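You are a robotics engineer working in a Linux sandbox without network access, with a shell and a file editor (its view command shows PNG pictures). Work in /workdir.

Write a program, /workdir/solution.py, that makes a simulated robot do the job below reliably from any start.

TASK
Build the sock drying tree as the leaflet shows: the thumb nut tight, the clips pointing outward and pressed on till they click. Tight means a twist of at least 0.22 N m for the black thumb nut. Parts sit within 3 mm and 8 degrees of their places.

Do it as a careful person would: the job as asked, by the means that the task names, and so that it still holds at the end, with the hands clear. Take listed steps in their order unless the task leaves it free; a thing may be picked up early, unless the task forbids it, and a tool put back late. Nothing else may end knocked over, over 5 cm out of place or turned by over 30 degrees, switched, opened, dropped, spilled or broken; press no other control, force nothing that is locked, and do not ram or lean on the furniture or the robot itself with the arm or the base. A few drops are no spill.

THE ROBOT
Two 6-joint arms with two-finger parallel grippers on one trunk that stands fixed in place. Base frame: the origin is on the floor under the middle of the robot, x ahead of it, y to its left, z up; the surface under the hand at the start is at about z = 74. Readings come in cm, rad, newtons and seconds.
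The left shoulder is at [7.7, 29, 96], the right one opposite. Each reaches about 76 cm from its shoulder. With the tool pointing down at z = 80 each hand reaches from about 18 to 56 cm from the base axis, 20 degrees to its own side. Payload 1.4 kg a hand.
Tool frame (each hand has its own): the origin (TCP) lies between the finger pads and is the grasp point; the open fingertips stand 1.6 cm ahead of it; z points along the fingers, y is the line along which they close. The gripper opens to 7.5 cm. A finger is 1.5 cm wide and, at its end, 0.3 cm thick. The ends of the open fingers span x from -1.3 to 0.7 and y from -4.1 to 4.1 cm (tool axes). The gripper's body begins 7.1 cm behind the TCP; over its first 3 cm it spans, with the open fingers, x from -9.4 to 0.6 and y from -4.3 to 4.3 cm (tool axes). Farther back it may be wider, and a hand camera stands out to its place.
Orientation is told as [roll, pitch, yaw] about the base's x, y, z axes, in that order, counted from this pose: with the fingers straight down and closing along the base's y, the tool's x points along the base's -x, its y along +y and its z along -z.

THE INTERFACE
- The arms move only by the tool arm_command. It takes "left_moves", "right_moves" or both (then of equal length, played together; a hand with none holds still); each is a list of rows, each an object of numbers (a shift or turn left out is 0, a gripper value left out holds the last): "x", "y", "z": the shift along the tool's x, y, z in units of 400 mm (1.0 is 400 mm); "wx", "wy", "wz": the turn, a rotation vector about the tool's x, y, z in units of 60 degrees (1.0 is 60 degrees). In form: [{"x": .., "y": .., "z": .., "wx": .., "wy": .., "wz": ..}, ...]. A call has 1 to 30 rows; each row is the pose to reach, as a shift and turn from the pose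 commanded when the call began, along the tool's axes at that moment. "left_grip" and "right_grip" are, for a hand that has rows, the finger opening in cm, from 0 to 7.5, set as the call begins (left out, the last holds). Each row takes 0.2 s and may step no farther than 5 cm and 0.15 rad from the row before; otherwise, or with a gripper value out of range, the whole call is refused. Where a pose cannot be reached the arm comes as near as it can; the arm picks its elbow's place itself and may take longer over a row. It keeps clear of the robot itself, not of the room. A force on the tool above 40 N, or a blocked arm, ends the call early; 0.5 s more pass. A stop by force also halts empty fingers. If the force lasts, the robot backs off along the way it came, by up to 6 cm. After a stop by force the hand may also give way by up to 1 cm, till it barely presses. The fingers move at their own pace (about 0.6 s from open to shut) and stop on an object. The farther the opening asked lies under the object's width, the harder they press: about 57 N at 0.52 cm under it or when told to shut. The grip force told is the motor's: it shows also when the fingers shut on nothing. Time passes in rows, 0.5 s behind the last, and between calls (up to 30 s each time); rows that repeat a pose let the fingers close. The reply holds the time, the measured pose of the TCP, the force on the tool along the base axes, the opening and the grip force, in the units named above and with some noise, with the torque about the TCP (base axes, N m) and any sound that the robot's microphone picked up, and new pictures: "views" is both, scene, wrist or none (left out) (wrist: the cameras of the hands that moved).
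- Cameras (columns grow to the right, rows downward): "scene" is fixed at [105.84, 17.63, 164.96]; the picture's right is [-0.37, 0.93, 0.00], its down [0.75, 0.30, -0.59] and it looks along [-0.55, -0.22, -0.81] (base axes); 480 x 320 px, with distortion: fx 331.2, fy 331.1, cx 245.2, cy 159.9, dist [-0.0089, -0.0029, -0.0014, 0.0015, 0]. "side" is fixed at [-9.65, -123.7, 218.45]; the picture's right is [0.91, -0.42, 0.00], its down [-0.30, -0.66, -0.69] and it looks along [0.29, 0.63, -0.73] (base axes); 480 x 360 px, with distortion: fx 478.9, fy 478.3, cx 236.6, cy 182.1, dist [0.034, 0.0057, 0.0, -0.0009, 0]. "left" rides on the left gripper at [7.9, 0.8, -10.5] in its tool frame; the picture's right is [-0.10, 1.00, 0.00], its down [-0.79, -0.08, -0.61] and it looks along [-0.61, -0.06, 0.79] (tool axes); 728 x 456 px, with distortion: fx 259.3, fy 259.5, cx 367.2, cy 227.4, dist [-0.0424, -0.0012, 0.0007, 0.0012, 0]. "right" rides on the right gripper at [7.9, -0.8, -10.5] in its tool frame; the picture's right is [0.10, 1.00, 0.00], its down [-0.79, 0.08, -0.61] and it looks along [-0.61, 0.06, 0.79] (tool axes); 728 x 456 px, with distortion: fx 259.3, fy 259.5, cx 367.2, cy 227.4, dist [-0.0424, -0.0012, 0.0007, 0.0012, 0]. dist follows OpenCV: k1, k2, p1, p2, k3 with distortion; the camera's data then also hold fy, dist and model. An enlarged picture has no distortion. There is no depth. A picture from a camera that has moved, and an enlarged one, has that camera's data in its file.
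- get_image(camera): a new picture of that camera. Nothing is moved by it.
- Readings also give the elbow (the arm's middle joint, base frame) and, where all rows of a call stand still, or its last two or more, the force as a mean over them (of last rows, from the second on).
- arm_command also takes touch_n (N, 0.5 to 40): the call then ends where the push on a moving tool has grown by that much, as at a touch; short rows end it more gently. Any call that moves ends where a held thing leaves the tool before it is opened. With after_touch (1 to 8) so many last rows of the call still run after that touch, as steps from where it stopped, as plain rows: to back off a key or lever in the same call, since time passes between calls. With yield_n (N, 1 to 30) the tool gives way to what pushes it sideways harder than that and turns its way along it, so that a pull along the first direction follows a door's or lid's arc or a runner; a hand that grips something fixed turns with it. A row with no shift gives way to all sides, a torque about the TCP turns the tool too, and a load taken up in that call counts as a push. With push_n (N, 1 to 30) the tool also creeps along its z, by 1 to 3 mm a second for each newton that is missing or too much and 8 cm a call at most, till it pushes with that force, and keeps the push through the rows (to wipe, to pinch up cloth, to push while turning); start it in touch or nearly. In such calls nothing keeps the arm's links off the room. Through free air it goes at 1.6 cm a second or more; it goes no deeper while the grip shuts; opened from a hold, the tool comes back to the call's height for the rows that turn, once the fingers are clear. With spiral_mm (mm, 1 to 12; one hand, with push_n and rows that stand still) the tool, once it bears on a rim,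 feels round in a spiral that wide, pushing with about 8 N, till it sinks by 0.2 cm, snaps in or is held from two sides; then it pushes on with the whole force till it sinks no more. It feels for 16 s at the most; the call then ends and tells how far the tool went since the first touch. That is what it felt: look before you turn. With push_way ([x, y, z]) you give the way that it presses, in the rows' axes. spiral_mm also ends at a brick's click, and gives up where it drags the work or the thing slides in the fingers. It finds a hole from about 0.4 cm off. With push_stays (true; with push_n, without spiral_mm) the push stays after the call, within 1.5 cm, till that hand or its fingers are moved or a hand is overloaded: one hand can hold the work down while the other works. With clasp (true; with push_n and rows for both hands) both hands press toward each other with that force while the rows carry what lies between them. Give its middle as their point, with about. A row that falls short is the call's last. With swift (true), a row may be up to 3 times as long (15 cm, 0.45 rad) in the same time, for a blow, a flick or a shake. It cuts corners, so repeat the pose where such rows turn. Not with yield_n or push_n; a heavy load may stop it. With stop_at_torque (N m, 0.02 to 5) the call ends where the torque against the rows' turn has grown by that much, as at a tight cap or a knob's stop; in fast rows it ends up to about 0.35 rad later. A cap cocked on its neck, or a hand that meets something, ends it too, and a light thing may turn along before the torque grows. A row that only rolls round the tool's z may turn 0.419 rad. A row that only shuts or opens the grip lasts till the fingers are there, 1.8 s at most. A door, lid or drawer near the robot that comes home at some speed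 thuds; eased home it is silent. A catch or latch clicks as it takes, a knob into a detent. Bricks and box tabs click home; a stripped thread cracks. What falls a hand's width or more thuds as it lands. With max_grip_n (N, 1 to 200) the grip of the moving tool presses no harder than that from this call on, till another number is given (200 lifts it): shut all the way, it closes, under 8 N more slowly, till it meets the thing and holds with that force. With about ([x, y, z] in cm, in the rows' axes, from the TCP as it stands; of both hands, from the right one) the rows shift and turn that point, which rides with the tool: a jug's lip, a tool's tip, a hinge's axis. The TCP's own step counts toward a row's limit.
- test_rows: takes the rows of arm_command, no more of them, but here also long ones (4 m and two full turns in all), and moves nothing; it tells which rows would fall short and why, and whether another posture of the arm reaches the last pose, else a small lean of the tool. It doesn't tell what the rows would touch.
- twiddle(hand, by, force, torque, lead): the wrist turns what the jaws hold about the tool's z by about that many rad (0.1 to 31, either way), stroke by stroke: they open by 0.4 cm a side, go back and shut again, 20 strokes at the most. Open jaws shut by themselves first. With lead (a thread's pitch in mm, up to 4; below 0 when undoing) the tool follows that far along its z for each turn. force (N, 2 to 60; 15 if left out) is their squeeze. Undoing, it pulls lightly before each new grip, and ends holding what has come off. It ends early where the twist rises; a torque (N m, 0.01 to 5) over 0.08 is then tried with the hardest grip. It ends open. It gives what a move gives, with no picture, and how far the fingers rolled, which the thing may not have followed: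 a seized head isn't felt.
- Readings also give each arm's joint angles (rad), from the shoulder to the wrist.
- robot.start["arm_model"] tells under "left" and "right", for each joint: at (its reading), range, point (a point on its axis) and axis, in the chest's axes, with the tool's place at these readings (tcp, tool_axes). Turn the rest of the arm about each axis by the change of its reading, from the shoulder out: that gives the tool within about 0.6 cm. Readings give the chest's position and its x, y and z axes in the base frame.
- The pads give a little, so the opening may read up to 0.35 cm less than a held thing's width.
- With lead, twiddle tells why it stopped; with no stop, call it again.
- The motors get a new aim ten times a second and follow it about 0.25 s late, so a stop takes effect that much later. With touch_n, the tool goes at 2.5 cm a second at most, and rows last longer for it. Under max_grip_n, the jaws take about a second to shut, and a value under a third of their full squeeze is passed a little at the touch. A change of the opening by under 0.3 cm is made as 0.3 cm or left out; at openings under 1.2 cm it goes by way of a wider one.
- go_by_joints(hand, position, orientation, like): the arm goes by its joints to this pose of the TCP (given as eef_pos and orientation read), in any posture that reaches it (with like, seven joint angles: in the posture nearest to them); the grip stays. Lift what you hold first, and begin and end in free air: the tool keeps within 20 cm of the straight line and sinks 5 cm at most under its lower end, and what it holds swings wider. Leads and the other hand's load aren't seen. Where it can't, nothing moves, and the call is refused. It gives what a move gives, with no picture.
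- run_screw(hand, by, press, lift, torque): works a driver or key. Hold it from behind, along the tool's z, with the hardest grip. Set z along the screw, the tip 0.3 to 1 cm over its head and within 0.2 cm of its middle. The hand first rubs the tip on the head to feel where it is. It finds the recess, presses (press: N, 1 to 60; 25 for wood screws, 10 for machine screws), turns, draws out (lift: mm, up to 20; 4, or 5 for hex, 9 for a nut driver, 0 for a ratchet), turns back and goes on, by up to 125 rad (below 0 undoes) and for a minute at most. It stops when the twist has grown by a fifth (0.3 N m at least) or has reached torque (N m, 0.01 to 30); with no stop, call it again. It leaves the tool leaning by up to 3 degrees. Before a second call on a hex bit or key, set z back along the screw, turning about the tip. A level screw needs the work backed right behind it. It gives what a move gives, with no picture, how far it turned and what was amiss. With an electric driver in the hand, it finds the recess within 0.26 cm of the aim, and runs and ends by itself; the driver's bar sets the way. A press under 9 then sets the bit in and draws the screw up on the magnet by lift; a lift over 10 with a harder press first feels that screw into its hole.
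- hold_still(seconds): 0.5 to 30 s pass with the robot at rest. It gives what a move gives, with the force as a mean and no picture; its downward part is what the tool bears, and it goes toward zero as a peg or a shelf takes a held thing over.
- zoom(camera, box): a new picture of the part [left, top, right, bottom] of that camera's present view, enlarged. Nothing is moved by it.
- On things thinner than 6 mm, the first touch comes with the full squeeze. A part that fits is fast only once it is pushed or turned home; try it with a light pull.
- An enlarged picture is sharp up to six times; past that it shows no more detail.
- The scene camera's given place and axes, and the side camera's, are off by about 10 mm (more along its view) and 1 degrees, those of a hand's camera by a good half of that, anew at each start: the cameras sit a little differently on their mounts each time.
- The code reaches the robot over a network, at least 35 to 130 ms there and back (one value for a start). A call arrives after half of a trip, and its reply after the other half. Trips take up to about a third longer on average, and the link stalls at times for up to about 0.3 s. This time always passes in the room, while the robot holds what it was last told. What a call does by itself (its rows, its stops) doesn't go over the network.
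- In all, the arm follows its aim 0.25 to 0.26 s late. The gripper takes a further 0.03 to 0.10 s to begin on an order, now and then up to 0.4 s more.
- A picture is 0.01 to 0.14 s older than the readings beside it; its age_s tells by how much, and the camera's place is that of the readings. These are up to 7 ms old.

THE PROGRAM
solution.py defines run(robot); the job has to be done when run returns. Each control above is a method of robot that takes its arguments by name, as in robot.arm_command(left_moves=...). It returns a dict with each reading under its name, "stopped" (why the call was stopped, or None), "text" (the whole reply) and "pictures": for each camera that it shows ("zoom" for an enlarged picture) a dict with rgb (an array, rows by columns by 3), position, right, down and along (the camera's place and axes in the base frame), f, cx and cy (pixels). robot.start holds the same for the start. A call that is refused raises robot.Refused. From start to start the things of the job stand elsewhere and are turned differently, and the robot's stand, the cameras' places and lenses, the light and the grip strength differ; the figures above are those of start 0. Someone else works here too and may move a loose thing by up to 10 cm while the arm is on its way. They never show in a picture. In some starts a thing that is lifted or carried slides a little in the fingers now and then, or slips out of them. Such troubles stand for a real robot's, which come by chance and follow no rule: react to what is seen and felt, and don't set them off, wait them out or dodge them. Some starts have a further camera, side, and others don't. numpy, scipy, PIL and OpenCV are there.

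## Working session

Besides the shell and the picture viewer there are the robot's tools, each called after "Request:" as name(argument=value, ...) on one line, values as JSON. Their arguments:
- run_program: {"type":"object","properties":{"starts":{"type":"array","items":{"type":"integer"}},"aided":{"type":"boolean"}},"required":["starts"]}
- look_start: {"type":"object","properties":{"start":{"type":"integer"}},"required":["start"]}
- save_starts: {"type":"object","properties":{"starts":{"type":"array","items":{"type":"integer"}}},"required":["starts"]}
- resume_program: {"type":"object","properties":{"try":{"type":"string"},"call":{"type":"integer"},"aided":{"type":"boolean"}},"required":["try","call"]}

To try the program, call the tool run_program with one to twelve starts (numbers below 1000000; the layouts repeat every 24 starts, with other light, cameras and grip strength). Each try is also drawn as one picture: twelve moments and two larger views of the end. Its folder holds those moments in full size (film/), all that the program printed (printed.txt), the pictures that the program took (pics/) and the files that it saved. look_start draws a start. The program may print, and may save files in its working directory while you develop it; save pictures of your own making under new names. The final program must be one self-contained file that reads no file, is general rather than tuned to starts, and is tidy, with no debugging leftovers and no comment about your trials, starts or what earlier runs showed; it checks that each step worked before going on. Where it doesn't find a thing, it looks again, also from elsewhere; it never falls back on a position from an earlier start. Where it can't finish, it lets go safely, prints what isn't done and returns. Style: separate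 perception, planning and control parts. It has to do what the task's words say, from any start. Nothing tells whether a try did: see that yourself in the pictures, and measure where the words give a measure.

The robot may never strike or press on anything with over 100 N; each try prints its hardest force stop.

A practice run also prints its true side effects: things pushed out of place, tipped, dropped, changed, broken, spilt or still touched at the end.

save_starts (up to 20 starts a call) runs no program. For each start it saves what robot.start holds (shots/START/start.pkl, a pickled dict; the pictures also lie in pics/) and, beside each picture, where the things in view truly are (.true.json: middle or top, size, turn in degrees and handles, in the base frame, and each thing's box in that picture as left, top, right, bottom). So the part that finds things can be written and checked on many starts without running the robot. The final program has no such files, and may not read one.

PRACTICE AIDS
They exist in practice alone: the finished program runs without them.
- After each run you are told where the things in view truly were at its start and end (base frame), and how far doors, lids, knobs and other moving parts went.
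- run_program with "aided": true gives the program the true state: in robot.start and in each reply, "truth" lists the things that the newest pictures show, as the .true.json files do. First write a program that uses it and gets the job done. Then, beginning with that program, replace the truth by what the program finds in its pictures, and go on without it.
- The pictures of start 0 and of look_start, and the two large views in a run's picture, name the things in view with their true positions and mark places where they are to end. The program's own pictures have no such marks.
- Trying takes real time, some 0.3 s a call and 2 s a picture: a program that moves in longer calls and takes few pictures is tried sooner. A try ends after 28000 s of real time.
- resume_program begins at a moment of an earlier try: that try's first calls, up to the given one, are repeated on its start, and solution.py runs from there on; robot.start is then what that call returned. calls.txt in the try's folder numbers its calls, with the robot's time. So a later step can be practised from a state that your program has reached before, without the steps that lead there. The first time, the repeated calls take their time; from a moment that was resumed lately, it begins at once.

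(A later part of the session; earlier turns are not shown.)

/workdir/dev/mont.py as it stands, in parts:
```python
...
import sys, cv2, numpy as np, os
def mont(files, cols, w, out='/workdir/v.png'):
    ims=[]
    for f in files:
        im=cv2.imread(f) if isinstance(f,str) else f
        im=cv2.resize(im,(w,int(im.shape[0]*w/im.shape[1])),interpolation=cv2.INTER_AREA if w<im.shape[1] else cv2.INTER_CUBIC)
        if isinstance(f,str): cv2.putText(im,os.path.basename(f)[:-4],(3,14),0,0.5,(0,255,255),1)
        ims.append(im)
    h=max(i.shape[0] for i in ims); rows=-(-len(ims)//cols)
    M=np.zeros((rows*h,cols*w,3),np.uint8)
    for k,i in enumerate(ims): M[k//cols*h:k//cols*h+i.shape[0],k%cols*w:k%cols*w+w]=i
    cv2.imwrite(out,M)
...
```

Request:
run_program(starts=[120,121,122,126,127,130,131,132,112,113,117,119])

```text
start 120: the program ran to its end; ended at 1852 s after 1034 calls; force stops 0; side effects: none; picture: runs/035_start120/film.png
truly, at the start (base frame, cm): drying tree stand middle [45.0, -7.0, 83.1], turned -90.0 degrees; drip collar middle [51.2, -53.8, 75.5], turned -176.0 degrees; yellow hub middle [39.9, 33.2, 76.1], turned -117.0 degrees; green arm middle [30.8, -4.1, 74.7], turned 66.0 degrees; green arm middle [41.1, 4.9, 74.7], turned 12.0 degrees; green arm middle [52.6, 18.7, 74.7], turned -106.0 degrees; green arm middle [67.5, 37.4, 74.7], turned -11.0 degrees; green arm middle [30.8, 13.9, 74.7], turned -54.0 degrees; green arm middle [63.2, 15.4, 74.7], turned 98.0 degrees; blue clamp collar middle [59.6, 29.8, 75.2], turned 164.0 degrees; orange sock clip middle [34.7, -23.9, 74.6], turned -8.0 degrees; orange sock clip middle [54.8, 8.5, 74.6], turned 67.0 degrees; orange sock clip middle [49.5, -24.5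, 74.6], turned 10.0 degrees; orange sock clip middle [56.0, -18.6, 74.6], turned -17.0 degrees; orange sock clip middle [62.3, -43.8, 74.6], turned -9.0 degrees; orange sock clip middle [63.1, -15.4, 74.6], turned 75.0 degrees
truly, at the end (base frame, cm): drying tree stand middle [35.8, -5.5, 83.1], turned -97.0 degrees; drip collar middle [35.8, -5.4, 77.3], turned -83.0 degrees; yellow hub middle [35.8, -5.4, 88.1], turned 139.0 degrees; green arm middle [41.6, -3.5, 87.3], turned 19.0 degrees; green arm middle [30.0, -7.5, 87.3], turned -160.0 degrees; green arm middle [31.2, -1.4, 87.3], turned 139.0 degrees; green arm middle [34.6, -11.5, 87.3], turned -100.0 degrees; green arm middle [40.4, -9.4, 87.3], turned -40.0 degrees; green arm middle [37.1, 0.6, 87.3], turned 77.0 degrees; blue clamp collar middle [35.7, -5.4, 89.2], turned 108.0 degrees; orange sock clip middle [38.6, 6.8, 87.7], turned 77.0 degrees; orange sock clip middle [33.5, -17.8, 87.7], turned -101.0 degrees; orange sock clip middle [26.4, 2.8, 87.7], turned 139.0 degrees; orange sock clip middle [45.3, -13.5, 87.7], turned -40.0 degrees; orange sock clip middle [24.0, -9.7, 87.7], turned -160.0 degrees; orange sock clip middle [47.6, -1.5, 87.7], turned 19.0 degrees
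The sock drying tree is built.

start 121: the program ran to its end; ended at 1691 s after 967 calls; force stops 0; side effects: none; picture: runs/035_start121/film.png
truly, at the start (base frame, cm): drying tree stand middle [43.7, -12.9, 83.1], turned 180.0 degrees; drip collar middle [54.6, -48.6, 75.5], turned -83.0 degrees; yellow hub middle [33.4, 31.2, 76.1], turned -84.0 degrees; green arm middle [45.2, 39.3, 74.7], turned 83.0 degrees; green arm middle [43.0, 2.0, 74.7], turned -68.0 degrees; green arm middle [71.4, 32.0, 74.7], turned -70.0 degrees; green arm middle [36.2, 12.7, 74.7], turned 27.0 degrees; green arm middle [56.5, -7.3, 74.7], turned -94.0 degrees; green arm middle [51.9, 23.7, 74.7], turned -102.0 degrees; blue clamp collar middle [52.1, 5.8, 75.2], turned 151.0 degrees; orange sock clip middle [27.0, -14.3, 74.6], turned 68.0 degrees; orange sock clip middle [53.1, -30.2, 74.6], turned 103.0 degrees; orange sock clip middle [28.1, -39.1, 74.6], turned 170.0 degrees; orange sock clip middle [60.4, -25.4, 74.6], turned 51.0 degrees; orange sock clip middle [41.0, -56.3, 74.6], turned 1.0 degrees; orange sock clip middle [31.1, -28.4, 74.6], turned -3.0 degrees
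truly, at the end (base frame, cm): drying tree stand middle [36.1, -3.0, 83.1], turned 180.0 degrees; drip collar middle [36.1, -3.1, 77.3], turned -53.0 degrees; yellow hub middle [36.1, -3.0, 88.1], turned -119.0 degrees; green arm middle [42.2, -2.9, 87.3], turned 1.0 degrees; green arm middle [39.3, -8.2, 87.3], turned -58.0 degrees; green arm middle [29.9, -3.1, 87.3], turned -179.0 degrees; green arm middle [39.1, 2.4, 87.3], turned 61.0 degrees; green arm middle [33.2, -8.4, 87.3], turned -118.0 degrees; green arm middle [32.9, 2.3, 87.3], turned 121.0 degrees; blue clamp collar middle [36.1, -3.0, 89.2], turned 135.0 degrees; orange sock clip middle [42.7, -13.6, 87.7], turned -58.0 degrees; orange sock clip middle [30.2, -14.1, 87.7], turned -118.0 degrees; orange sock clip middle [23.6, -3.3, 87.7], turned -178.0 degrees; orange sock clip middle [48.6, -2.7, 87.7], turned 1.0 degrees; orange sock clip middle [29.7, 7.8, 87.7], turned 121.0 degrees; orange sock clip middle [42.1, 7.9, 87.7], turned 61.0 degrees
Trying again: the clip is not as it was seen.
The sock drying tree is built.

start 122: the program ran to its end; ended at 2018 s after 1109 calls; force stops 0; side effects: none; picture: runs/035_start122/film.png
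truly, at the start (base frame, cm): drying tree stand middle [40.2, -13.6, 83.1], turned 72.0 degrees; drip collar middle [47.9, -61.7, 75.5], turned -93.0 degrees; yellow hub middle [33.1, 31.6, 76.1], turned -132.0 degrees; green arm middle [36.6, 17.3, 74.7], turned 24.0 degrees; green arm middle [36.8, 4.0, 74.7], turned -67.0 degrees; green arm middle [27.0, 9.9, 74.7], turned 90.0 degrees; green arm middle [46.0, 23.8, 74.7], turned 91.0 degrees; green arm middle [47.7, 8.2, 74.7], turned 45.0 degrees; green arm middle [56.0, 26.1, 74.7], turned 84.0 degrees; blue clamp collar middle [55.9, -19.7, 75.2], turned -102.0 degrees; orange sock clip middle [23.8, -3.1, 74.6], turned -95.0 degrees; orange sock clip middle [57.1, -40.1, 74.6], turned -168.0 degrees; orange sock clip middle [38.6, -28.2, 74.6], turned -12.0 degrees; orange sock clip middle [23.6, -21.2, 74.6], turned -61.0 degrees; orange sock clip middle [31.0, -31.3, 74.6], turned 65.0 degrees; orange sock clip middle [25.3, -37.7, 74.6], turned 162.0 degrees
truly, at the end (base frame, cm): drying tree stand middle [36.0, -3.7, 83.1], turned 75.0 degrees; drip collar middle [36.0, -3.7, 77.3], turned -7.0 degrees; yellow hub middle [36.0, -3.7, 88.1], turned 131.0 degrees; green arm middle [34.0, -9.6, 87.3], turned -108.0 degrees; green arm middle [40.0, -8.3, 87.3], turned -49.0 degrees; green arm middle [38.0, 2.1, 87.3], turned 70.0 degrees; green arm middle [31.9, 0.9, 87.3], turned 132.0 degrees; green arm middle [42.1, -2.6, 87.3], turned 11.0 degrees; green arm middle [30.0, -5.0, 87.3], turned -168.0 degrees; blue clamp collar middle [35.9, -3.7, 89.2], turned -78.0 degrees; orange sock clip middle [40.2, 8.1, 87.7], turned 70.0 degrees; orange sock clip middle [32.0, -15.6, 87.7], turned -108.0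 degrees; orange sock clip middle [44.2, -13.1, 87.7], turned -49.0 degrees; orange sock clip middle [48.3, -1.4, 87.7], turned 11.0 degrees; orange sock clip middle [27.6, 5.6, 87.7], turned 132.0 degrees; orange sock clip middle [23.7, -6.3, 87.7], turned -168.0 degrees
Trying again: the arm is not as it was seen.
Trying again: the fingers did not close well on the stand.
Trying again: the arm is not as it was seen.
Trying again: the arm is not as it was seen.
Trying again: the arm is not as it was seen.
Trying again: the clip did not click.
The sock drying tree is built.

start 126: the program ran to its end; ended at 1824 s after 1019 calls; force stops 0; side effects: none; picture: runs/035_start126/film.png
truly, at the start (base frame, cm): drying tree stand middle [33.9, 10.4, 83.1], turned -87.0 degrees; drip collar middle [41.7, -35.1, 75.5], turned -108.0 degrees; yellow hub middle [28.9, 43.7, 76.1], turned 65.0 degrees; green arm middle [46.3, 45.7, 74.7], turned 2.0 degrees; green arm middle [22.8, 26.5, 74.7], turned -111.0 degrees; green arm middle [34.6, 31.8, 74.7], turned -178.0 degrees; green arm middle [44.5, 39.4, 74.7], turned -20.0 degrees; green arm middle [60.9, 35.5, 74.7], turned 88.0 degrees; green arm middle [54.7, 18.6, 74.7], turned 102.0 degrees; blue clamp collar middle [55.0, 30.9, 75.2], turned -90.0 degrees; orange sock clip middle [39.3, -19.1, 74.6], turned -96.0 degrees; orange sock clip middle [64.8, -24.8, 74.6], turned 16.0 degrees; orange sock clip middle [30.4, -17.4, 74.6], turned -33.0 degrees; orange sock clip middle [55.4, -23.2, 74.6], turned -141.0 degrees; orange sock clip middle [49.9, -3.0, 74.6], turned -120.0 degrees; orange sock clip middle [49.9, 8.6, 74.6], turned -163.0 degrees
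truly, at the end (base frame, cm): drying tree stand middle [36.0, -4.8, 83.1], turned -90.0 degrees; drip collar middle [36.0, -4.7, 77.3], turned 31.0 degrees; yellow hub middle [36.0, -4.7, 88.1], turned 29.0 degrees; green arm middle [41.3, -7.9, 87.3], turned -31.0 degrees; green arm middle [30.6, -7.6, 87.3], turned -153.0 degrees; green arm middle [30.7, -1.6, 87.3], turned 150.0 degrees; green arm middle [36.0, -10.9, 87.3], turned -89.0 degrees; green arm middle [41.4, -1.8, 87.3], turned 29.0 degrees; green arm middle [36.3, 1.4, 87.3], turned 86.0 degrees; blue clamp collar middle [36.0, -4.7, 89.2], turned -137.0 degrees; orange sock clip middle [46.8, -11.1, 87.7], turned -31.0 degrees; orange sock clip middle [47.0, 1.3, 87.7], turned 28.0 degrees; orange sock clip middle [25.2, 1.6, 87.7], turned 150.0 degrees; orange sock clip middle [36.1, -17.3, 87.7], turned -89.0 degrees; orange sock clip middle [24.9, -10.5, 87.7], turned -153.0 degrees; orange sock clip middle [36.8, 7.8, 87.7], turned 86.0 degrees
The sock drying tree is built.

start 127: the program ran to its end; ended at 1864 s after 1013 calls; force stops 0; side effects: none; picture: runs/035_start127/film.png
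truly, at the start (base frame, cm): drying tree stand middle [50.0, -2.0, 83.1], turned -90.0 degrees; drip collar middle [58.0, -35.3, 75.5], turned -67.0 degrees; yellow hub middle [37.7, 43.6, 76.1], turned -55.0 degrees; green arm middle [36.3, 16.2, 74.7], turned 138.0 degrees; green arm middle [61.0, 22.8, 74.7], turned -62.0 degrees; green arm middle [44.4, 18.5, 74.7], turned 81.0 degrees; green arm middle [38.1, 4.0, 74.7], turned 104.0 degrees; green arm middle [57.8, 12.2, 74.7], turned 141.0 degrees; green arm middle [56.4, 44.0, 74.7], turned 179.0 degrees; blue clamp collar middle [55.6, 32.9, 75.2], turned 118.0 degrees; orange sock clip middle [40.3, -29.5, 74.6], turned -51.0 degrees; orange sock clip middle [45.7, -15.3, 74.6], turned 99.0 degrees; orange sock clip middle [35.9, -10.9, 74.6], turned 149.0 degrees; orange sock clip middle [43.9, -36.5, 74.6], turned 154.0 degrees; orange sock clip middle [70.4, -24.7, 74.6], turned 47.0 degrees; orange sock clip middle [36.8, -17.2, 74.6], turned -148.0 degrees
truly, at the end (base frame, cm): drying tree stand middle [35.5, -3.2, 83.1], turned -91.0 degrees; drip collar middle [35.5, -3.2, 77.3], turned -36.0 degrees; yellow hub middle [35.5, -3.2, 88.1], turned -158.0 degrees; green arm middle [30.6, 0.5, 87.3], turned 144.0 degrees; green arm middle [40.4, -6.9, 87.3], turned -38.0 degrees; green arm middle [29.9, -5.5, 87.3], turned -157.0 degrees; green arm middle [41.2, -0.9, 87.3], turned 22.0 degrees; green arm middle [34.7, -9.3, 87.3], turned -97.0 degrees; green arm middle [36.5, 2.9, 87.3], turned 80.0 degrees; blue clamp collar middle [35.5, -3.2, 89.2], turned 65.0 degrees; orange sock clip middle [25.4, 4.3, 87.7], turned 144.0 degrees; orange sock clip middle [45.4, -10.8, 87.7], turned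 -37.0 degrees; orange sock clip middle [47.1, 1.5, 87.7], turned 22.0 degrees; orange sock clip middle [24.0, -8.0, 87.7], turned -157.0 degrees; orange sock clip middle [33.9, -15.6, 87.7], turned -97.0 degrees; orange sock clip middle [37.6, 9.2, 87.7], turned 80.0 degrees
The sock drying tree is built.

start 130: the program ran to its end; ended at 1816 s after 978 calls; force stops 0; side effects: none; picture: runs/035_start130/film.png
truly, at the start (base frame, cm): drying tree stand middle [29.4, -16.8, 83.1], turned -91.0 degrees; drip collar middle [48.7, -66.0, 75.5], turned 151.0 degrees; yellow hub middle [38.6, 24.8, 76.1], turned -161.0 degrees; green arm middle [28.5, -0.9, 74.7], turned 63.0 degrees; green arm middle [51.4, 16.6, 74.7], turned 63.0 degrees; green arm middle [37.8, 9.7, 74.7], turned -163.0 degrees; green arm middle [55.3, -21.2, 74.7], turned -127.0 degrees; green arm middle [38.3, -0.5, 74.7], turned 61.0 degrees; green arm middle [56.6, -10.3, 74.7], turned 118.0 degrees; blue clamp collar middle [43.0, -14.9, 75.2], turned -2.0 degrees; orange sock clip middle [31.2, -47.4, 74.6], turned -102.0 degrees; orange sock clip middle [65.0, -49.7, 74.6], turned 43.0 degrees; orange sock clip middle [27.4, -61.5, 74.6], turned -129.0 degrees; orange sock clip middle [41.7, -26.4, 74.6], turned 123.0 degrees; orange sock clip middle [39.3, -36.7, 74.6], turned -132.0 degrees; orange sock clip middle [47.2, -26.4, 74.6], turned -84.0 degrees
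truly, at the end (base frame, cm): drying tree stand middle [35.1, -3.5, 83.1], turned -72.0 degrees; drip collar middle [35.2, -3.6, 77.3], turned -136.0 degrees; yellow hub middle [35.2, -3.5, 88.1], turned 170.0 degrees; green arm middle [41.2, -4.5, 87.3], turned -10.0 degrees; green arm middle [37.4, -9.2, 87.3], turned -68.0 degrees; green arm middle [29.1, -2.5, 87.3], turned 172.0 degrees; green arm middle [31.2, -8.3, 87.3], turned -130.0 degrees; green arm middle [39.1, 1.2, 87.3], turned 50.0 degrees; green arm middle [33.0, 2.2, 87.3], turned 110.0 degrees; blue clamp collar middle [35.2, -3.5, 89.2], turned 18.0 degrees; orange sock clip middle [39.7, -15.2, 87.7], turned -68.0 degrees; orange sock clip middle [43.2, 6.0, 87.7], turned 50.0 degrees; orange sock clip middle [30.8, 8.2, 87.7], turned 110.0 degrees; orange sock clip middle [22.7, -1.6, 87.7], turned 172.0 degrees; orange sock clip middle [27.1, -13.2, 87.7], turned -130.0 degrees; orange sock clip middle [47.5, -5.6, 87.7], turned -10.0 degrees
The sock drying tree is built.

start 131: the program ran to its end; ended at 1749 s after 986 calls; force stops 0; side effects: none; picture: runs/035_start131/film.png
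truly, at the start (base frame, cm): drying tree stand middle [52.7, -1.9, 83.1], turned 77.0 degrees; drip collar middle [48.7, -42.1, 75.5], turned -119.0 degrees; yellow hub middle [29.1, 39.3, 76.1], turned 160.0 degrees; green arm middle [46.7, 19.3, 74.7], turned -106.0 degrees; green arm middle [44.2, 39.3, 74.7], turned -86.0 degrees; green arm middle [34.4, -6.5, 74.7], turned -167.0 degrees; green arm middle [33.6, 0.6, 74.7], turned -1.0 degrees; green arm middle [47.2, 10.6, 74.7], turned -179.0 degrees; green arm middle [57.1, 41.6, 74.7], turned -160.0 degrees; blue clamp collar middle [55.3, 27.0, 75.2], turned 150.0 degrees; orange sock clip middle [54.6, -25.0, 74.6], turned 92.0 degrees; orange sock clip middle [40.4, -27.2, 74.6], turned -84.0 degrees; orange sock clip middle [26.6, -14.5, 74.6], turned -104.0 degrees; orange sock clip middle [51.4, -18.2, 74.6], turned 1.0 degrees; orange sock clip middle [34.8, -16.3, 74.6], turned 47.0 degrees; orange sock clip middle [71.7, -31.3, 74.6], turned 146.0 degrees
truly, at the end (base frame, cm): drying tree stand middle [36.1, -3.2, 83.1], turned 73.0 degrees; drip collar middle [36.2, -3.2, 77.3], turned -140.0 degrees; yellow hub middle [36.1, -3.1, 88.1], turned 11.0 degrees; green arm middle [34.1, -9.0, 87.3], turned -108.0 degrees; green arm middle [38.1, 2.7, 87.3], turned 71.0 degrees; green arm middle [42.2, -1.9, 87.3], turned 12.0 degrees; green arm middle [40.2, -7.7, 87.3], turned -48.0 degrees; green arm middle [32.1, 1.5, 87.3], turned 131.0 degrees; green arm middle [30.1, -4.3, 87.3], turned -169.0 degrees; blue clamp collar middle [36.1, -3.0, 89.2], turned 100.0 degrees; orange sock clip middle [32.2, -15.0, 87.7], turned -108.0 degrees; orange sock clip middle [23.8, -5.6, 87.7],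 turned -169.0 degrees; orange sock clip middle [40.2, 8.8, 87.7], turned 71.0 degrees; orange sock clip middle [44.4, -12.5, 87.7], turned -48.0 degrees; orange sock clip middle [27.8, 6.3, 87.7], turned 131.0 degrees; orange sock clip middle [48.4, -0.6, 87.7], turned 12.0 degrees
The sock drying tree is built.

start 132: the program ran to its end; ended at 1902 s after 1029 calls; force stops 0; side effects: none; picture: runs/035_start132/film.png
truly, at the start (base frame, cm): drying tree stand middle [52.3, -28.8, 83.1], turned -21.0 degrees; drip collar middle [45.6, -61.0, 75.5], turned -162.0 degrees; yellow hub middle [35.2, 21.3, 76.1], turned -177.0 degrees; green arm middle [25.2, 12.5, 74.7], turned -99.0 degrees; green arm middle [43.2, 7.4, 74.7], turned -86.0 degrees; green arm middle [33.0, 1.9, 74.7], turned -101.0 degrees; green arm middle [54.7, -4.2, 74.7], turned 12.0 degrees; green arm middle [57.3, 23.0, 74.7], turned 53.0 degrees; green arm middle [49.5, -12.8, 74.7], turned 165.0 degrees; blue clamp collar middle [56.0, 8.5, 75.2], turned 101.0 degrees; orange sock clip middle [37.4, -30.8, 74.6], turned -107.0 degrees; orange sock clip middle [38.5, -6.4, 74.6], turned 52.0 degrees; orange sock clip middle [38.8, -44.5, 74.6], turned 171.0 degrees; orange sock clip middle [28.1, -31.5, 74.6], turned 54.0 degrees; orange sock clip middle [35.3, -14.7, 74.6], turned -127.0 degrees; orange sock clip middle [45.2, -47.4, 74.6], turned 67.0 degrees
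truly, at the end (base frame, cm): drying tree stand middle [35.6, -4.2, 83.1], turned -28.0 degrees; drip collar middle [35.6, -4.3, 77.3], turned -115.0 degrees; yellow hub middle [35.6, -4.2, 88.1], turned 152.0 degrees; green arm middle [30.4, -7.6, 87.3], turned -146.0 degrees; green arm middle [35.8, -10.3, 87.3], turned -88.0 degrees; green arm middle [41.0, -7.1, 87.3], turned -28.0 degrees; green arm middle [35.4, 1.9, 87.3], turned 92.0 degrees; green arm middle [30.1, -1.3, 87.3], turned 152.0 degrees; green arm middle [40.8, -1.0, 87.3], turned 32.0 degrees; blue clamp collar middle [35.5, -4.1, 89.2], turned 88.0 degrees; orange sock clip middle [36.1, -16.7, 87.7], turned -88.0 degrees; orange sock clip middle [24.5, 1.7, 87.7], turned 152.0 degrees; orange sock clip middle [25.1, -11.1, 87.7], turned -147.0 degrees; orange sock clip middle [46.6, -10.1, 87.7], turned -28.0 degrees; orange sock clip middle [35.1, 8.3, 87.7], turned 92.0 degrees; orange sock clip middle [46.3, 2.3, 87.7], turned 31.0 degrees
Trying again: the clip is not as it was seen.
The sock drying tree is built.

start 112: the program ran to its end; ended at 1834 s after 995 calls; force stops 0; side effects: none; picture: runs/035_start112/film.png
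truly, at the start (base frame, cm): drying tree stand middle [52.9, -8.1, 83.1], turned -174.0 degrees; drip collar middle [54.9, -47.2, 75.5], turned -127.0 degrees; yellow hub middle [50.2, 37.0, 76.1], turned 27.0 degrees; green arm middle [36.8, 2.7, 74.7], turned -75.0 degrees; green arm middle [41.6, 16.2, 74.7], turned -92.0 degrees; green arm middle [46.5, 12.5, 74.7], turned 78.0 degrees; green arm middle [53.7, 15.2, 74.7], turned -94.0 degrees; green arm middle [57.9, 15.4, 74.7], turned -85.0 degrees; green arm middle [37.0, 21.2, 74.7], turned 81.0 degrees; blue clamp collar middle [64.8, 13.4, 75.2], turned 43.0 degrees; orange sock clip middle [48.7, -22.1, 74.6], turned 129.0 degrees; orange sock clip middle [68.2, -16.0, 74.6], turned -60.0 degrees; orange sock clip middle [58.9, -25.4, 74.6], turned 179.0 degrees; orange sock clip middle [36.6, -7.3, 74.6], turned 95.0 degrees; orange sock clip middle [38.1, -20.5, 74.6], turned 13.0 degrees; orange sock clip middle [33.4, -34.2, 74.6], turned -49.0 degrees
truly, at the end (base frame, cm): drying tree stand middle [35.9, -3.3, 83.1], turned -167.0 degrees; drip collar middle [35.9, -3.4, 77.3], turned -101.0 degrees; yellow hub middle [35.9, -3.3, 88.1], turned -46.0 degrees; green arm middle [40.1, -7.7, 87.3], turned -46.0 degrees; green arm middle [41.9, -1.8, 87.3], turned 14.0 degrees; green arm middle [31.6, 1.1, 87.3], turned 134.0 degrees; green arm middle [34.2, -9.2, 87.3], turned -106.0 degrees; green arm middle [37.7, 2.6, 87.3], turned 72.0 degrees; blue clamp collar middle [35.8, -3.3, 89.2], turned 12.0 degrees; orange sock clip middle [23.7, -6.2, 87.7], turned -167.0 degrees; orange sock clip middle [48.1, -0.3, 87.7], turned 14.0 degrees; orange sock clip middle [32.4, -15.4, 87.7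], turned -106.0 degrees; orange sock clip middle [44.6, -12.3, 87.7], turned -46.0 degrees; orange sock clip middle [27.1, 5.6, 87.7], turned 135.0 degrees; orange sock clip middle [39.7, 8.6, 87.7], turned 72.0 degrees; black thumb nut middle [35.9, -3.3, 91.6], turned 37.0 degrees
The sock drying tree is built.

start 113: the program ran to its end; ended at 2113 s after 1108 calls; force stops 0; side effects: none; picture: runs/035_start113/film.png
truly, at the start (base frame, cm): drying tree stand middle [40.0, -15.7, 83.1], turned 95.0 degrees; drip collar middle [48.8, -47.2, 75.5], turned -71.0 degrees; yellow hub middle [32.2, 45.2, 76.1], turned -28.0 degrees; green arm middle [27.9, 7.3, 74.7], turned 14.0 degrees; green arm middle [35.2, 16.0, 74.7], turned 98.0 degrees; green arm middle [52.9, -0.7, 74.7], turned 50.0 degrees; green arm middle [36.4, 30.9, 74.7], turned -2.0 degrees; green arm middle [45.9, 4.9, 74.7], turned 91.0 degrees; green arm middle [51.0, 29.7, 74.7], turned -8.0 degrees; blue clamp collar middle [52.3, 14.6, 75.2], turned 55.0 degrees; orange sock clip middle [40.6, -29.6, 74.6], turned 53.0 degrees; orange sock clip middle [25.5, -6.3, 74.6], turned 14.0 degrees; orange sock clip middle [25.6, -27.7, 74.6], turned -23.0 degrees; orange sock clip middle [34.0, -50.3, 74.6], turned 115.0 degrees; orange sock clip middle [31.9, -34.5, 74.6], turned -89.0 degrees; orange sock clip middle [56.3, -27.2, 74.6], turned 134.0 degrees
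truly, at the end (base frame, cm): drying tree stand middle [35.7, -4.8, 83.1], turned 96.0 degrees; drip collar middle [35.7, -4.7, 77.3], turned 51.0 degrees; yellow hub middle [35.7, -4.8, 88.1], turned -83.0 degrees; green arm middle [30.8, -8.6, 87.3], turned -142.0 degrees; green arm middle [35.0, 1.4, 87.3], turned 95.0 degrees; green arm middle [40.6, -1.1, 87.3], turned 37.0 degrees; green arm middle [41.4, -7.1, 87.3], turned -22.0 degrees; green arm middle [30.1, -2.3, 87.3], turned 156.0 degrees; green arm middle [36.6, -10.8, 87.3], turned -81.0 degrees; blue clamp collar middle [35.7, -4.7, 89.2], turned 15.0 degrees; orange sock clip middle [24.2, 0.3, 87.7], turned 156.0 degrees; orange sock clip middle [45.7, 2.7, 87.7], turned 37.0 degrees; orange sock clip middle [47.3, -9.4, 87.7], turned -21.0 degrees; orange sock clip middle [25.8, -12.5, 87.7], turned -142.0 degrees; orange sock clip middle [34.5, 7.7, 87.7], turned 96.0 degrees; orange sock clip middle [37.5, -17.1, 87.7], turned -81.0 degrees
Trying again: the way to the thumb nut is no longer free.
Trying again: the way to the clip is no longer free.
Trying again: the arm is not as it was seen.
Trying again: the arm doesn't go all the way down.
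Trying again: the arm doesn't go all the way down.
The sock drying tree is built.

start 117: the program ran to its end; ended at 2034 s after 1052 calls; force stops 0; side effects: none; picture: runs/035_start117/film.png
truly, at the start (base frame, cm): drying tree stand middle [37.7, -0.4, 83.1], turned -91.0 degrees; drip collar middle [49.2, -31.3, 75.5], turned -130.0 degrees; yellow hub middle [33.8, 47.4, 76.1], turned 137.0 degrees; green arm middle [29.9, 25.3, 74.7], turned -81.0 degrees; green arm middle [26.1, 14.4, 74.7], turned -9.0 degrees; green arm middle [39.2, 28.1, 74.7], turned -6.0 degrees; green arm middle [58.1, 32.7, 74.7], turned 62.0 degrees; green arm middle [53.2, 48.5, 74.7], turned -103.0 degrees; green arm middle [49.9, 22.4, 74.7], turned 161.0 degrees; blue clamp collar middle [20.9, 31.4, 75.2], turned 172.0 degrees; orange sock clip middle [32.5, -29.5, 74.6], turned 117.0 degrees; orange sock clip middle [39.9, -12.6, 74.6], turned -172.0 degrees; orange sock clip middle [45.4, 13.8, 74.6], turned -1.0 degrees; orange sock clip middle [41.9, -18.9, 74.6], turned 21.0 degrees; orange sock clip middle [24.8, -4.4, 74.6], turned -171.0 degrees; orange sock clip middle [29.2, -15.2, 74.6], turned -156.0 degrees
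truly, at the end (base frame, cm): drying tree stand middle [35.4, -3.7, 83.1], turned -91.0 degrees; drip collar middle [35.4, -3.7, 77.3], turned -161.0 degrees; yellow hub middle [35.3, -3.7, 88.1], turned 28.0 degrees; green arm middle [29.9, -6.6, 87.3], turned -152.0 degrees; green arm middle [40.8, -0.7, 87.3], turned 28.0 degrees; green arm middle [40.6, -6.8, 87.3], turned -30.0 degrees; green arm middle [35.2, -9.8, 87.3], turned -91.0 degrees; green arm middle [35.6, 2.4, 87.3], turned 87.0 degrees; green arm middle [30.2, -0.3, 87.3], turned 147.0 degrees; blue clamp collar middle [35.3, -3.6, 89.2], turned 81.0 degrees; orange sock clip middle [46.4, 2.3, 87.7], turned 28.0 degrees; orange sock clip middle [35.0, -16.2, 87.7], turned -91.0 degrees; orange sock clip middle [24.3, -9.6, 87.7], turned -152.0 degrees; orange sock clip middle [24.9, 3.2, 87.7], turned 147.0 degrees; orange sock clip middle [46.1, -10.1, 87.7], turned -31.0 degrees; orange sock clip middle [35.9, 8.8, 87.7], turned 88.0 degrees
Trying again: the arm is not as it was seen.
The sock drying tree is built.

start 119: the program ran to its end; ended at 1789 s after 987 calls; force stops 0; side effects: none; picture: runs/035_start119/film.png
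truly, at the start (base frame, cm): drying tree stand middle [41.7, -11.8, 83.1], turned -4.0 degrees; drip collar middle [56.9, -47.3, 75.5], turned 114.0 degrees; yellow hub middle [35.1, 35.8, 76.1], turned 66.0 degrees; green arm middle [40.9, 3.7, 74.7], turned 11.0 degrees; green arm middle [61.8, 24.0, 74.7], turned -52.0 degrees; green arm middle [31.1, 6.4, 74.7], turned 107.0 degrees; green arm middle [65.7, 32.5, 74.7], turned -168.0 degrees; green arm middle [55.3, 14.8, 74.7], turned -84.0 degrees; green arm middle [45.6, 12.0, 74.7], turned 51.0 degrees; blue clamp collar middle [48.5, 27.4, 75.2], turned -84.0 degrees; orange sock clip middle [27.4, -42.6, 74.6], turned -133.0 degrees; orange sock clip middle [26.1, -8.4, 74.6], turned 49.0 degrees; orange sock clip middle [29.6, -30.6, 74.6], turned -148.0 degrees; orange sock clip middle [41.7, -26.6, 74.6], turned 71.0 degrees; orange sock clip middle [30.8, -35.8, 74.6], turned 178.0 degrees; orange sock clip middle [62.7, -10.0, 74.6], turned 134.0 degrees
truly, at the end (base frame, cm): drying tree stand middle [35.4, -3.0, 83.1], turned -7.0 degrees; drip collar middle [35.4, -3.1, 77.3], turned 155.0 degrees; yellow hub middle [35.3, -3.0, 88.1], turned -7.0 degrees; green arm middle [37.8, -8.7, 87.3], turned -66.0 degrees; green arm middle [31.7, -7.9, 87.3], turned -127.0 degrees; green arm middle [39.1, 1.8, 87.3], turned 52.0 degrees; green arm middle [29.2, -2.3, 87.3], turned 173.0 degrees; green arm middle [41.5, -3.8, 87.3], turned -8.0 degrees; green arm middle [33.0, 2.7, 87.3], turned 112.0 degrees; blue clamp collar middle [35.3, -3.1, 89.2], turned -135.0 degrees; orange sock clip middle [43.0, 6.9, 87.7], turned 52.0 degrees; orange sock clip middle [30.6, 8.6, 87.7], turned 112.0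 degrees; orange sock clip middle [22.9, -1.4, 87.7], turned 173.0 degrees; orange sock clip middle [40.4, -14.5, 87.7], turned -66.0 degrees; orange sock clip middle [27.8, -13.0, 87.7], turned -128.0 degrees; orange sock clip middle [47.8, -4.7, 87.7], turned -8.0 degrees
The sock drying tree is built.
```

```bash
cd /workdir; cmp solution.py final_v1.py; ls runs/035_start122 runs/035_start122/film | tr '\n' ' '; ls runs/035_start122/pics | wc -l; ls runs/035_start122/pics | sed -n '1,6p;$p'; sed -n '1,3p;100,104p' runs/035_start122/calls.txt | cut -c1-260; grep -c -i snap runs/035_*/calls.txt
```

```text
runs/035_start122: calls.txt film film.png pics printed.txt solution.py  runs/035_start122/film: 00_0s.png 01_49s.png 02_107s.png 03_186s.png 04_294s.png 05_469s.png 06_738s.png 07_914s.png 08_1132s.png 09_1396s.png 10_1721s.png 11_2018s.png 822
000_left.json
000_left.png
000_right.json
000_right.png
000_scene.json
000_scene.png
997_zoom.png
1 3.6 s arm_command
2 6.0 s arm_command
3 8.3 s arm_command
100 74.3 s arm_command
101 78.2 s arm_command
102 78.3 s get_image
103 78.6 s zoom
104 78.7 s zoom
runs/035_start112/calls.txt:0
runs/035_start113/calls.txt:0
runs/035_start117/calls.txt:0
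runs/035_start119/calls.txt:0
runs/035_start120/calls.txt:0
runs/035_start121/calls.txt:0
runs/035_start122/calls.txt:0
runs/035_start126/calls.txt:0
runs/035_start127/calls.txt:0
runs/035_start130/calls.txt:0
runs/035_start131/calls.txt:0
runs/035_start132/calls.txt:0
```

View /workdir/runs/035_start112/film.png

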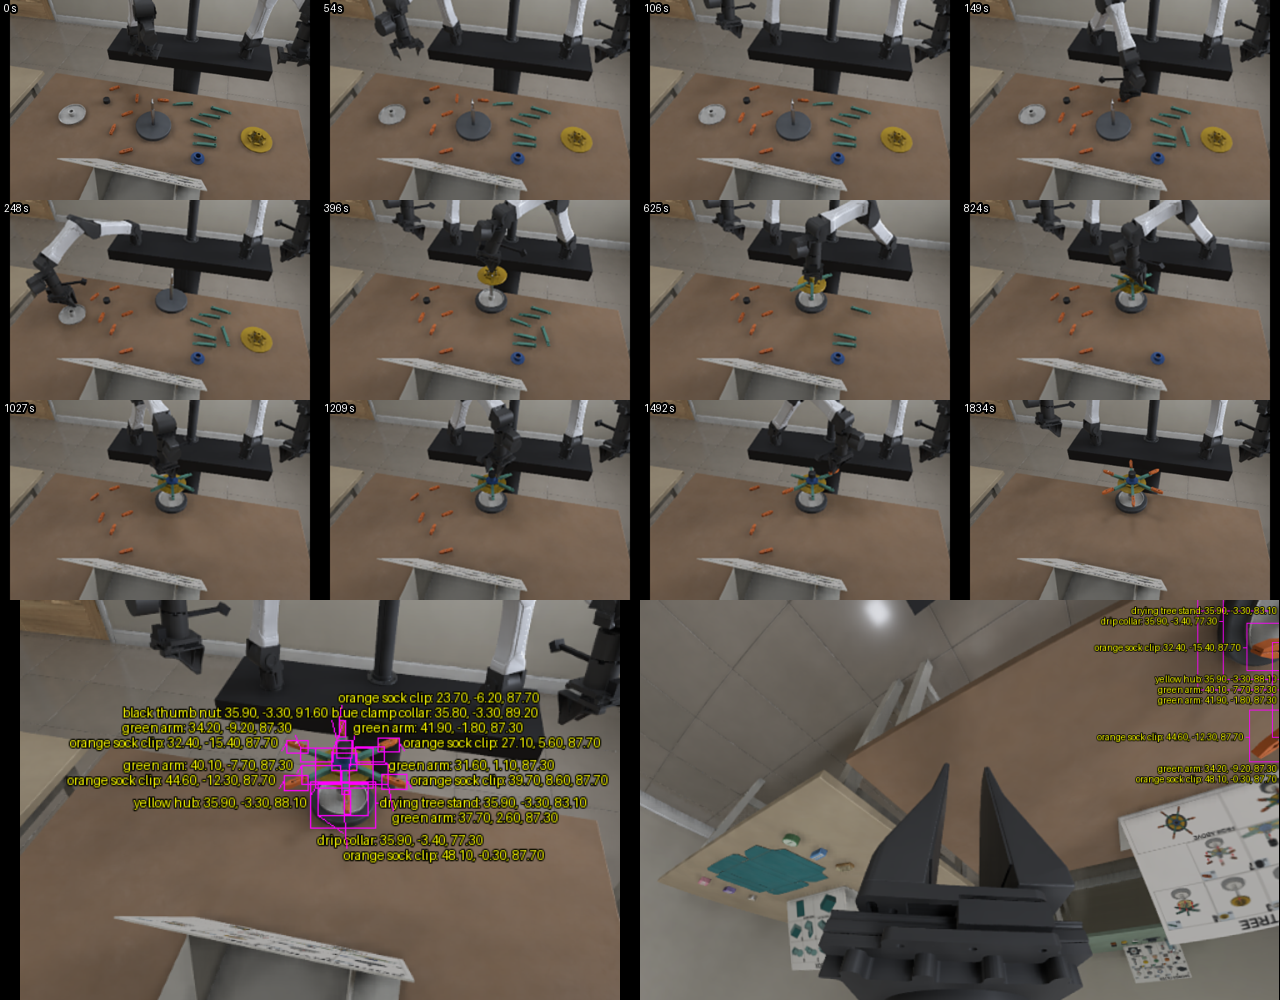

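```bash
cd /workdir && cat > dev/sheet.py <<'E'
import sys,glob,cv2,numpy as np
# usage: sheet.py RUN cols width callfrom-callto ...   (pictures of a final-build run, labelled by call)
run='/workdir/runs/'+sys.argv[1]; cols,w=int(sys.argv[2]),int(sys.argv[3])
calls=[l.split() for l in open(run+'/calls.txt')]
pc=[int(c[0]) for c in calls if c[3] in('zoom','get_image')]
files=sorted((f for f in glob.glob(run+'/pics/*.png') if not f.split('/')[-1].startswith('000_')),key=lambda f:int(f.split('/')[-1].split('_')[0]))
ims=[]
for a in sys.argv[4:]:
    lo,hi=map(int,a.split('-'))
    for c,f in zip(pc,files):
        if lo<=c<=hi:
            im=cv2.resize(cv2.imread(f),(w,w*456//728),interpolation=cv2.INTER_AREA); cv2.putText(im,str(c),(3,14),0,.5,(0,255,255),1); ims.append(im)
ims+=[ims[0]*0]*(-len(ims)%cols)
cv2.imwrite('/workdir/v.png',np.vstack([np.hstack(ims[i:i+cols]) for i in range(0,len(ims),cols)])); print(len(pc),len(files),len(ims))
E
python3 - <<'E'
import itertools
for r in ('122','113'):
    C=[l.split() for l in open(f'/workdir/runs/035_start{r}/calls.txt')]
    print(r,'long command runs',[(g[0][0],len(g)) for k,g in ((k,list(g)) for k,g in itertools.groupby(C,lambda c:c[3])) if k=='arm_command' and len(g)>8])
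    print('wide',[c[0] for c in C if c[3]=='get_image' and int(c[0])>85], [c[0] for c in C if c[3]=='go_by_joints'])
E
```

```text
122 long command runs [('176', 12), ('593', 21), ('615', 20), ('636', 20), ('657', 20), ('678', 20), ('699', 21), ('721', 20), ('742', 20), ('763', 20), ('784', 25), ('867', 11), ('907', 9), ('945', 12), ('985', 18), ('1033', 10), ('1096', 10)]
wide ['86', '92', '97', '102', '113', '121', '131', '140', '144', '148', '156', '165', '174', '190', '256', '307', '311', '315', '318', '320', '324', '359', '363', '366', '401', '405', '408', '437', '467', '497', '526', '563', '812', '843', '882', '920', '960', '1003', '1011', '1046', '1055', '1063'] []
113 long command runs [('209', 10), ('645', 21), ('667', 20), ('688', 20), ('709', 20), ('730', 20), ('751', 20), ('772', 20), ('793', 20), ('814', 20), ('835', 23), ('886', 9), ('967', 10), ('1006', 10)]
wide ['87', '92', '97', '106', '115', '120', '125', '134', '143', '147', '150', '160', '169', '178', '187', '196', '207', '221', '274', '313', '344', '376', '406', '436', '471', '479', '506', '539', '548', '579', '615', '861', '899', '935', '981', '1020', '1057', '1066', '1074'] []
```

```bash
cd /workdir && python3 dev/sheet.py 035_start122 8 190 97-104 156-177 307-326 359-368 401-410 1011-1066
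```

```text
407 407 56
```

View /workdir/v.png

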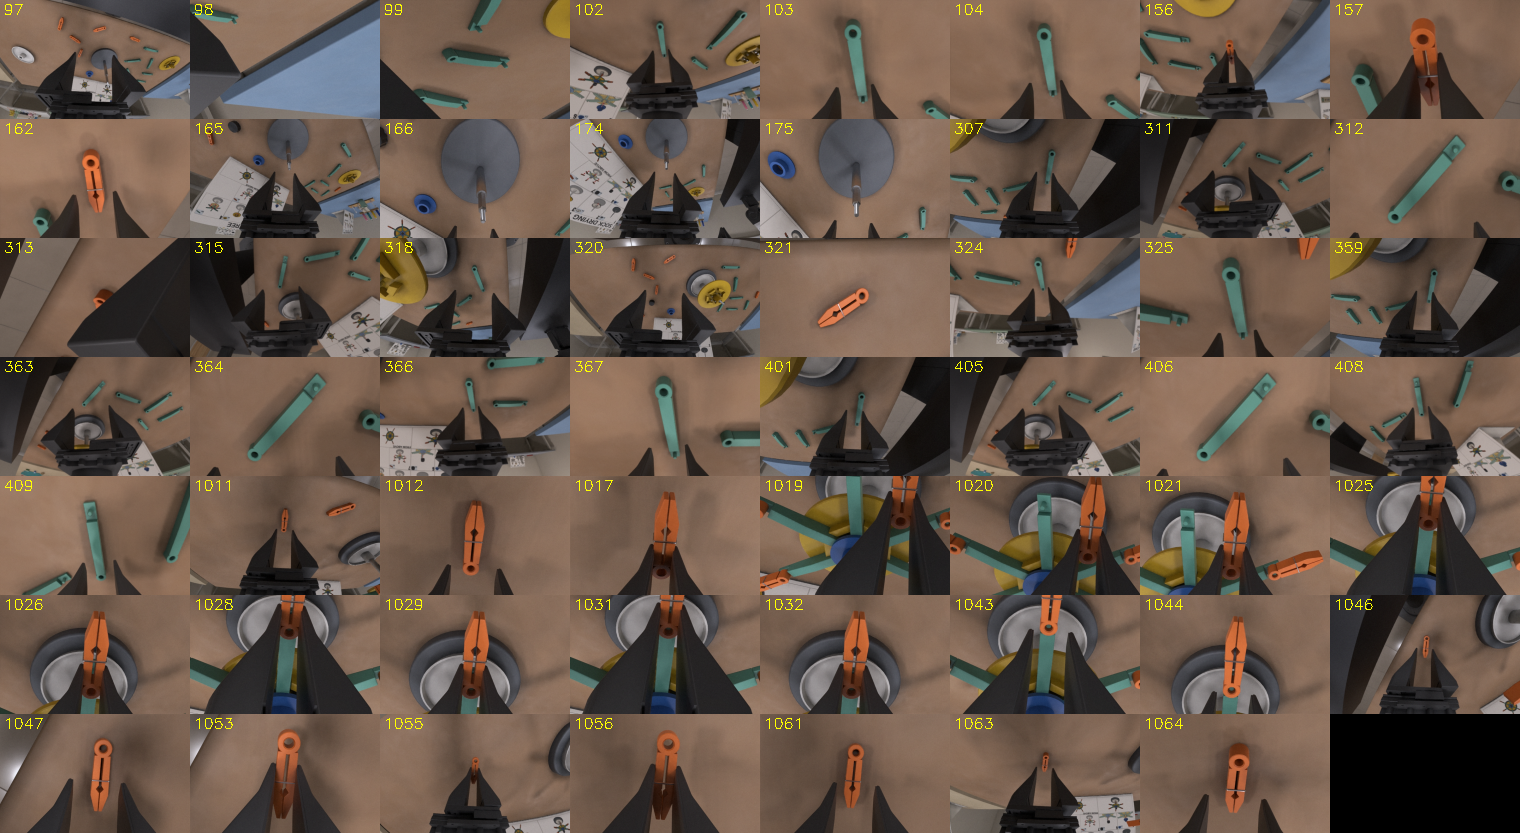

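```bash
cd /workdir && cmp solution.py final_v1.py && echo same && wc -l solution.py && python3 -m py_compile solution.py && echo compiles && grep -nE "open\(|pickle|np\.load|imread|imwrite|\.save\(|truth|json" solution.py | head; echo ---; grep -niE "#.*(start [0-9]|trial|earlier run|run [0-9]|debug|todo)" solution.py | head; echo ---; grep -nE "^import|^from" solution.py; ls runs | tail -14
```

```text
same
2571 solution.py
compiles
---
---
5:import itertools
6:import math
7:from dataclasses import dataclass, replace
8:from functools import cached_property, lru_cache, partial
10:import cv2
11:import numpy as np
12:from scipy.ndimage import gaussian_filter1d, uniform_filter1d
13:from scipy.sparse.csgraph import dijkstra
14:from scipy.spatial import ConvexHull
15:from scipy.spatial.transform import Rotation
034_start129
034_start140
035_start112
035_start113
035_start117
035_start119
035_start120
035_start121
035_start122
035_start126
035_start127
035_start130
035_start131
035_start132
```

```bash
cd /workdir && for d in runs/035_*; do echo "== $d"; cat $d/printed.txt | cut -c1-160 | tail -14; done
```

```text
== runs/035_start112
The sock drying tree is built.
== runs/035_start113
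Trying again: the way to the thumb nut is no longer free.
Trying again: the way to the clip is no longer free.
Trying again: the arm is not as it was seen.
Trying again: the arm doesn't go all the way down.
Trying again: the arm doesn't go all the way down.
The sock drying tree is built.
== runs/035_start117
Trying again: the arm is not as it was seen.
The sock drying tree is built.
== runs/035_start119
The sock drying tree is built.
== runs/035_start120
The sock drying tree is built.
== runs/035_start121
Trying again: the clip is not as it was seen.
The sock drying tree is built.
== runs/035_start122
Trying again: the arm is not as it was seen.
Trying again: the fingers did not close well on the stand.
Trying again: the arm is not as it was seen.
Trying again: the arm is not as it was seen.
Trying again: the arm is not as it was seen.
Trying again: the clip did not click.
The sock drying tree is built.
== runs/035_start126
The sock drying tree is built.
== runs/035_start127
The sock drying tree is built.
== runs/035_start130
The sock drying tree is built.
== runs/035_start131
The sock drying tree is built.
== runs/035_start132
Trying again: the clip is not as it was seen.
The sock drying tree is built.
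```

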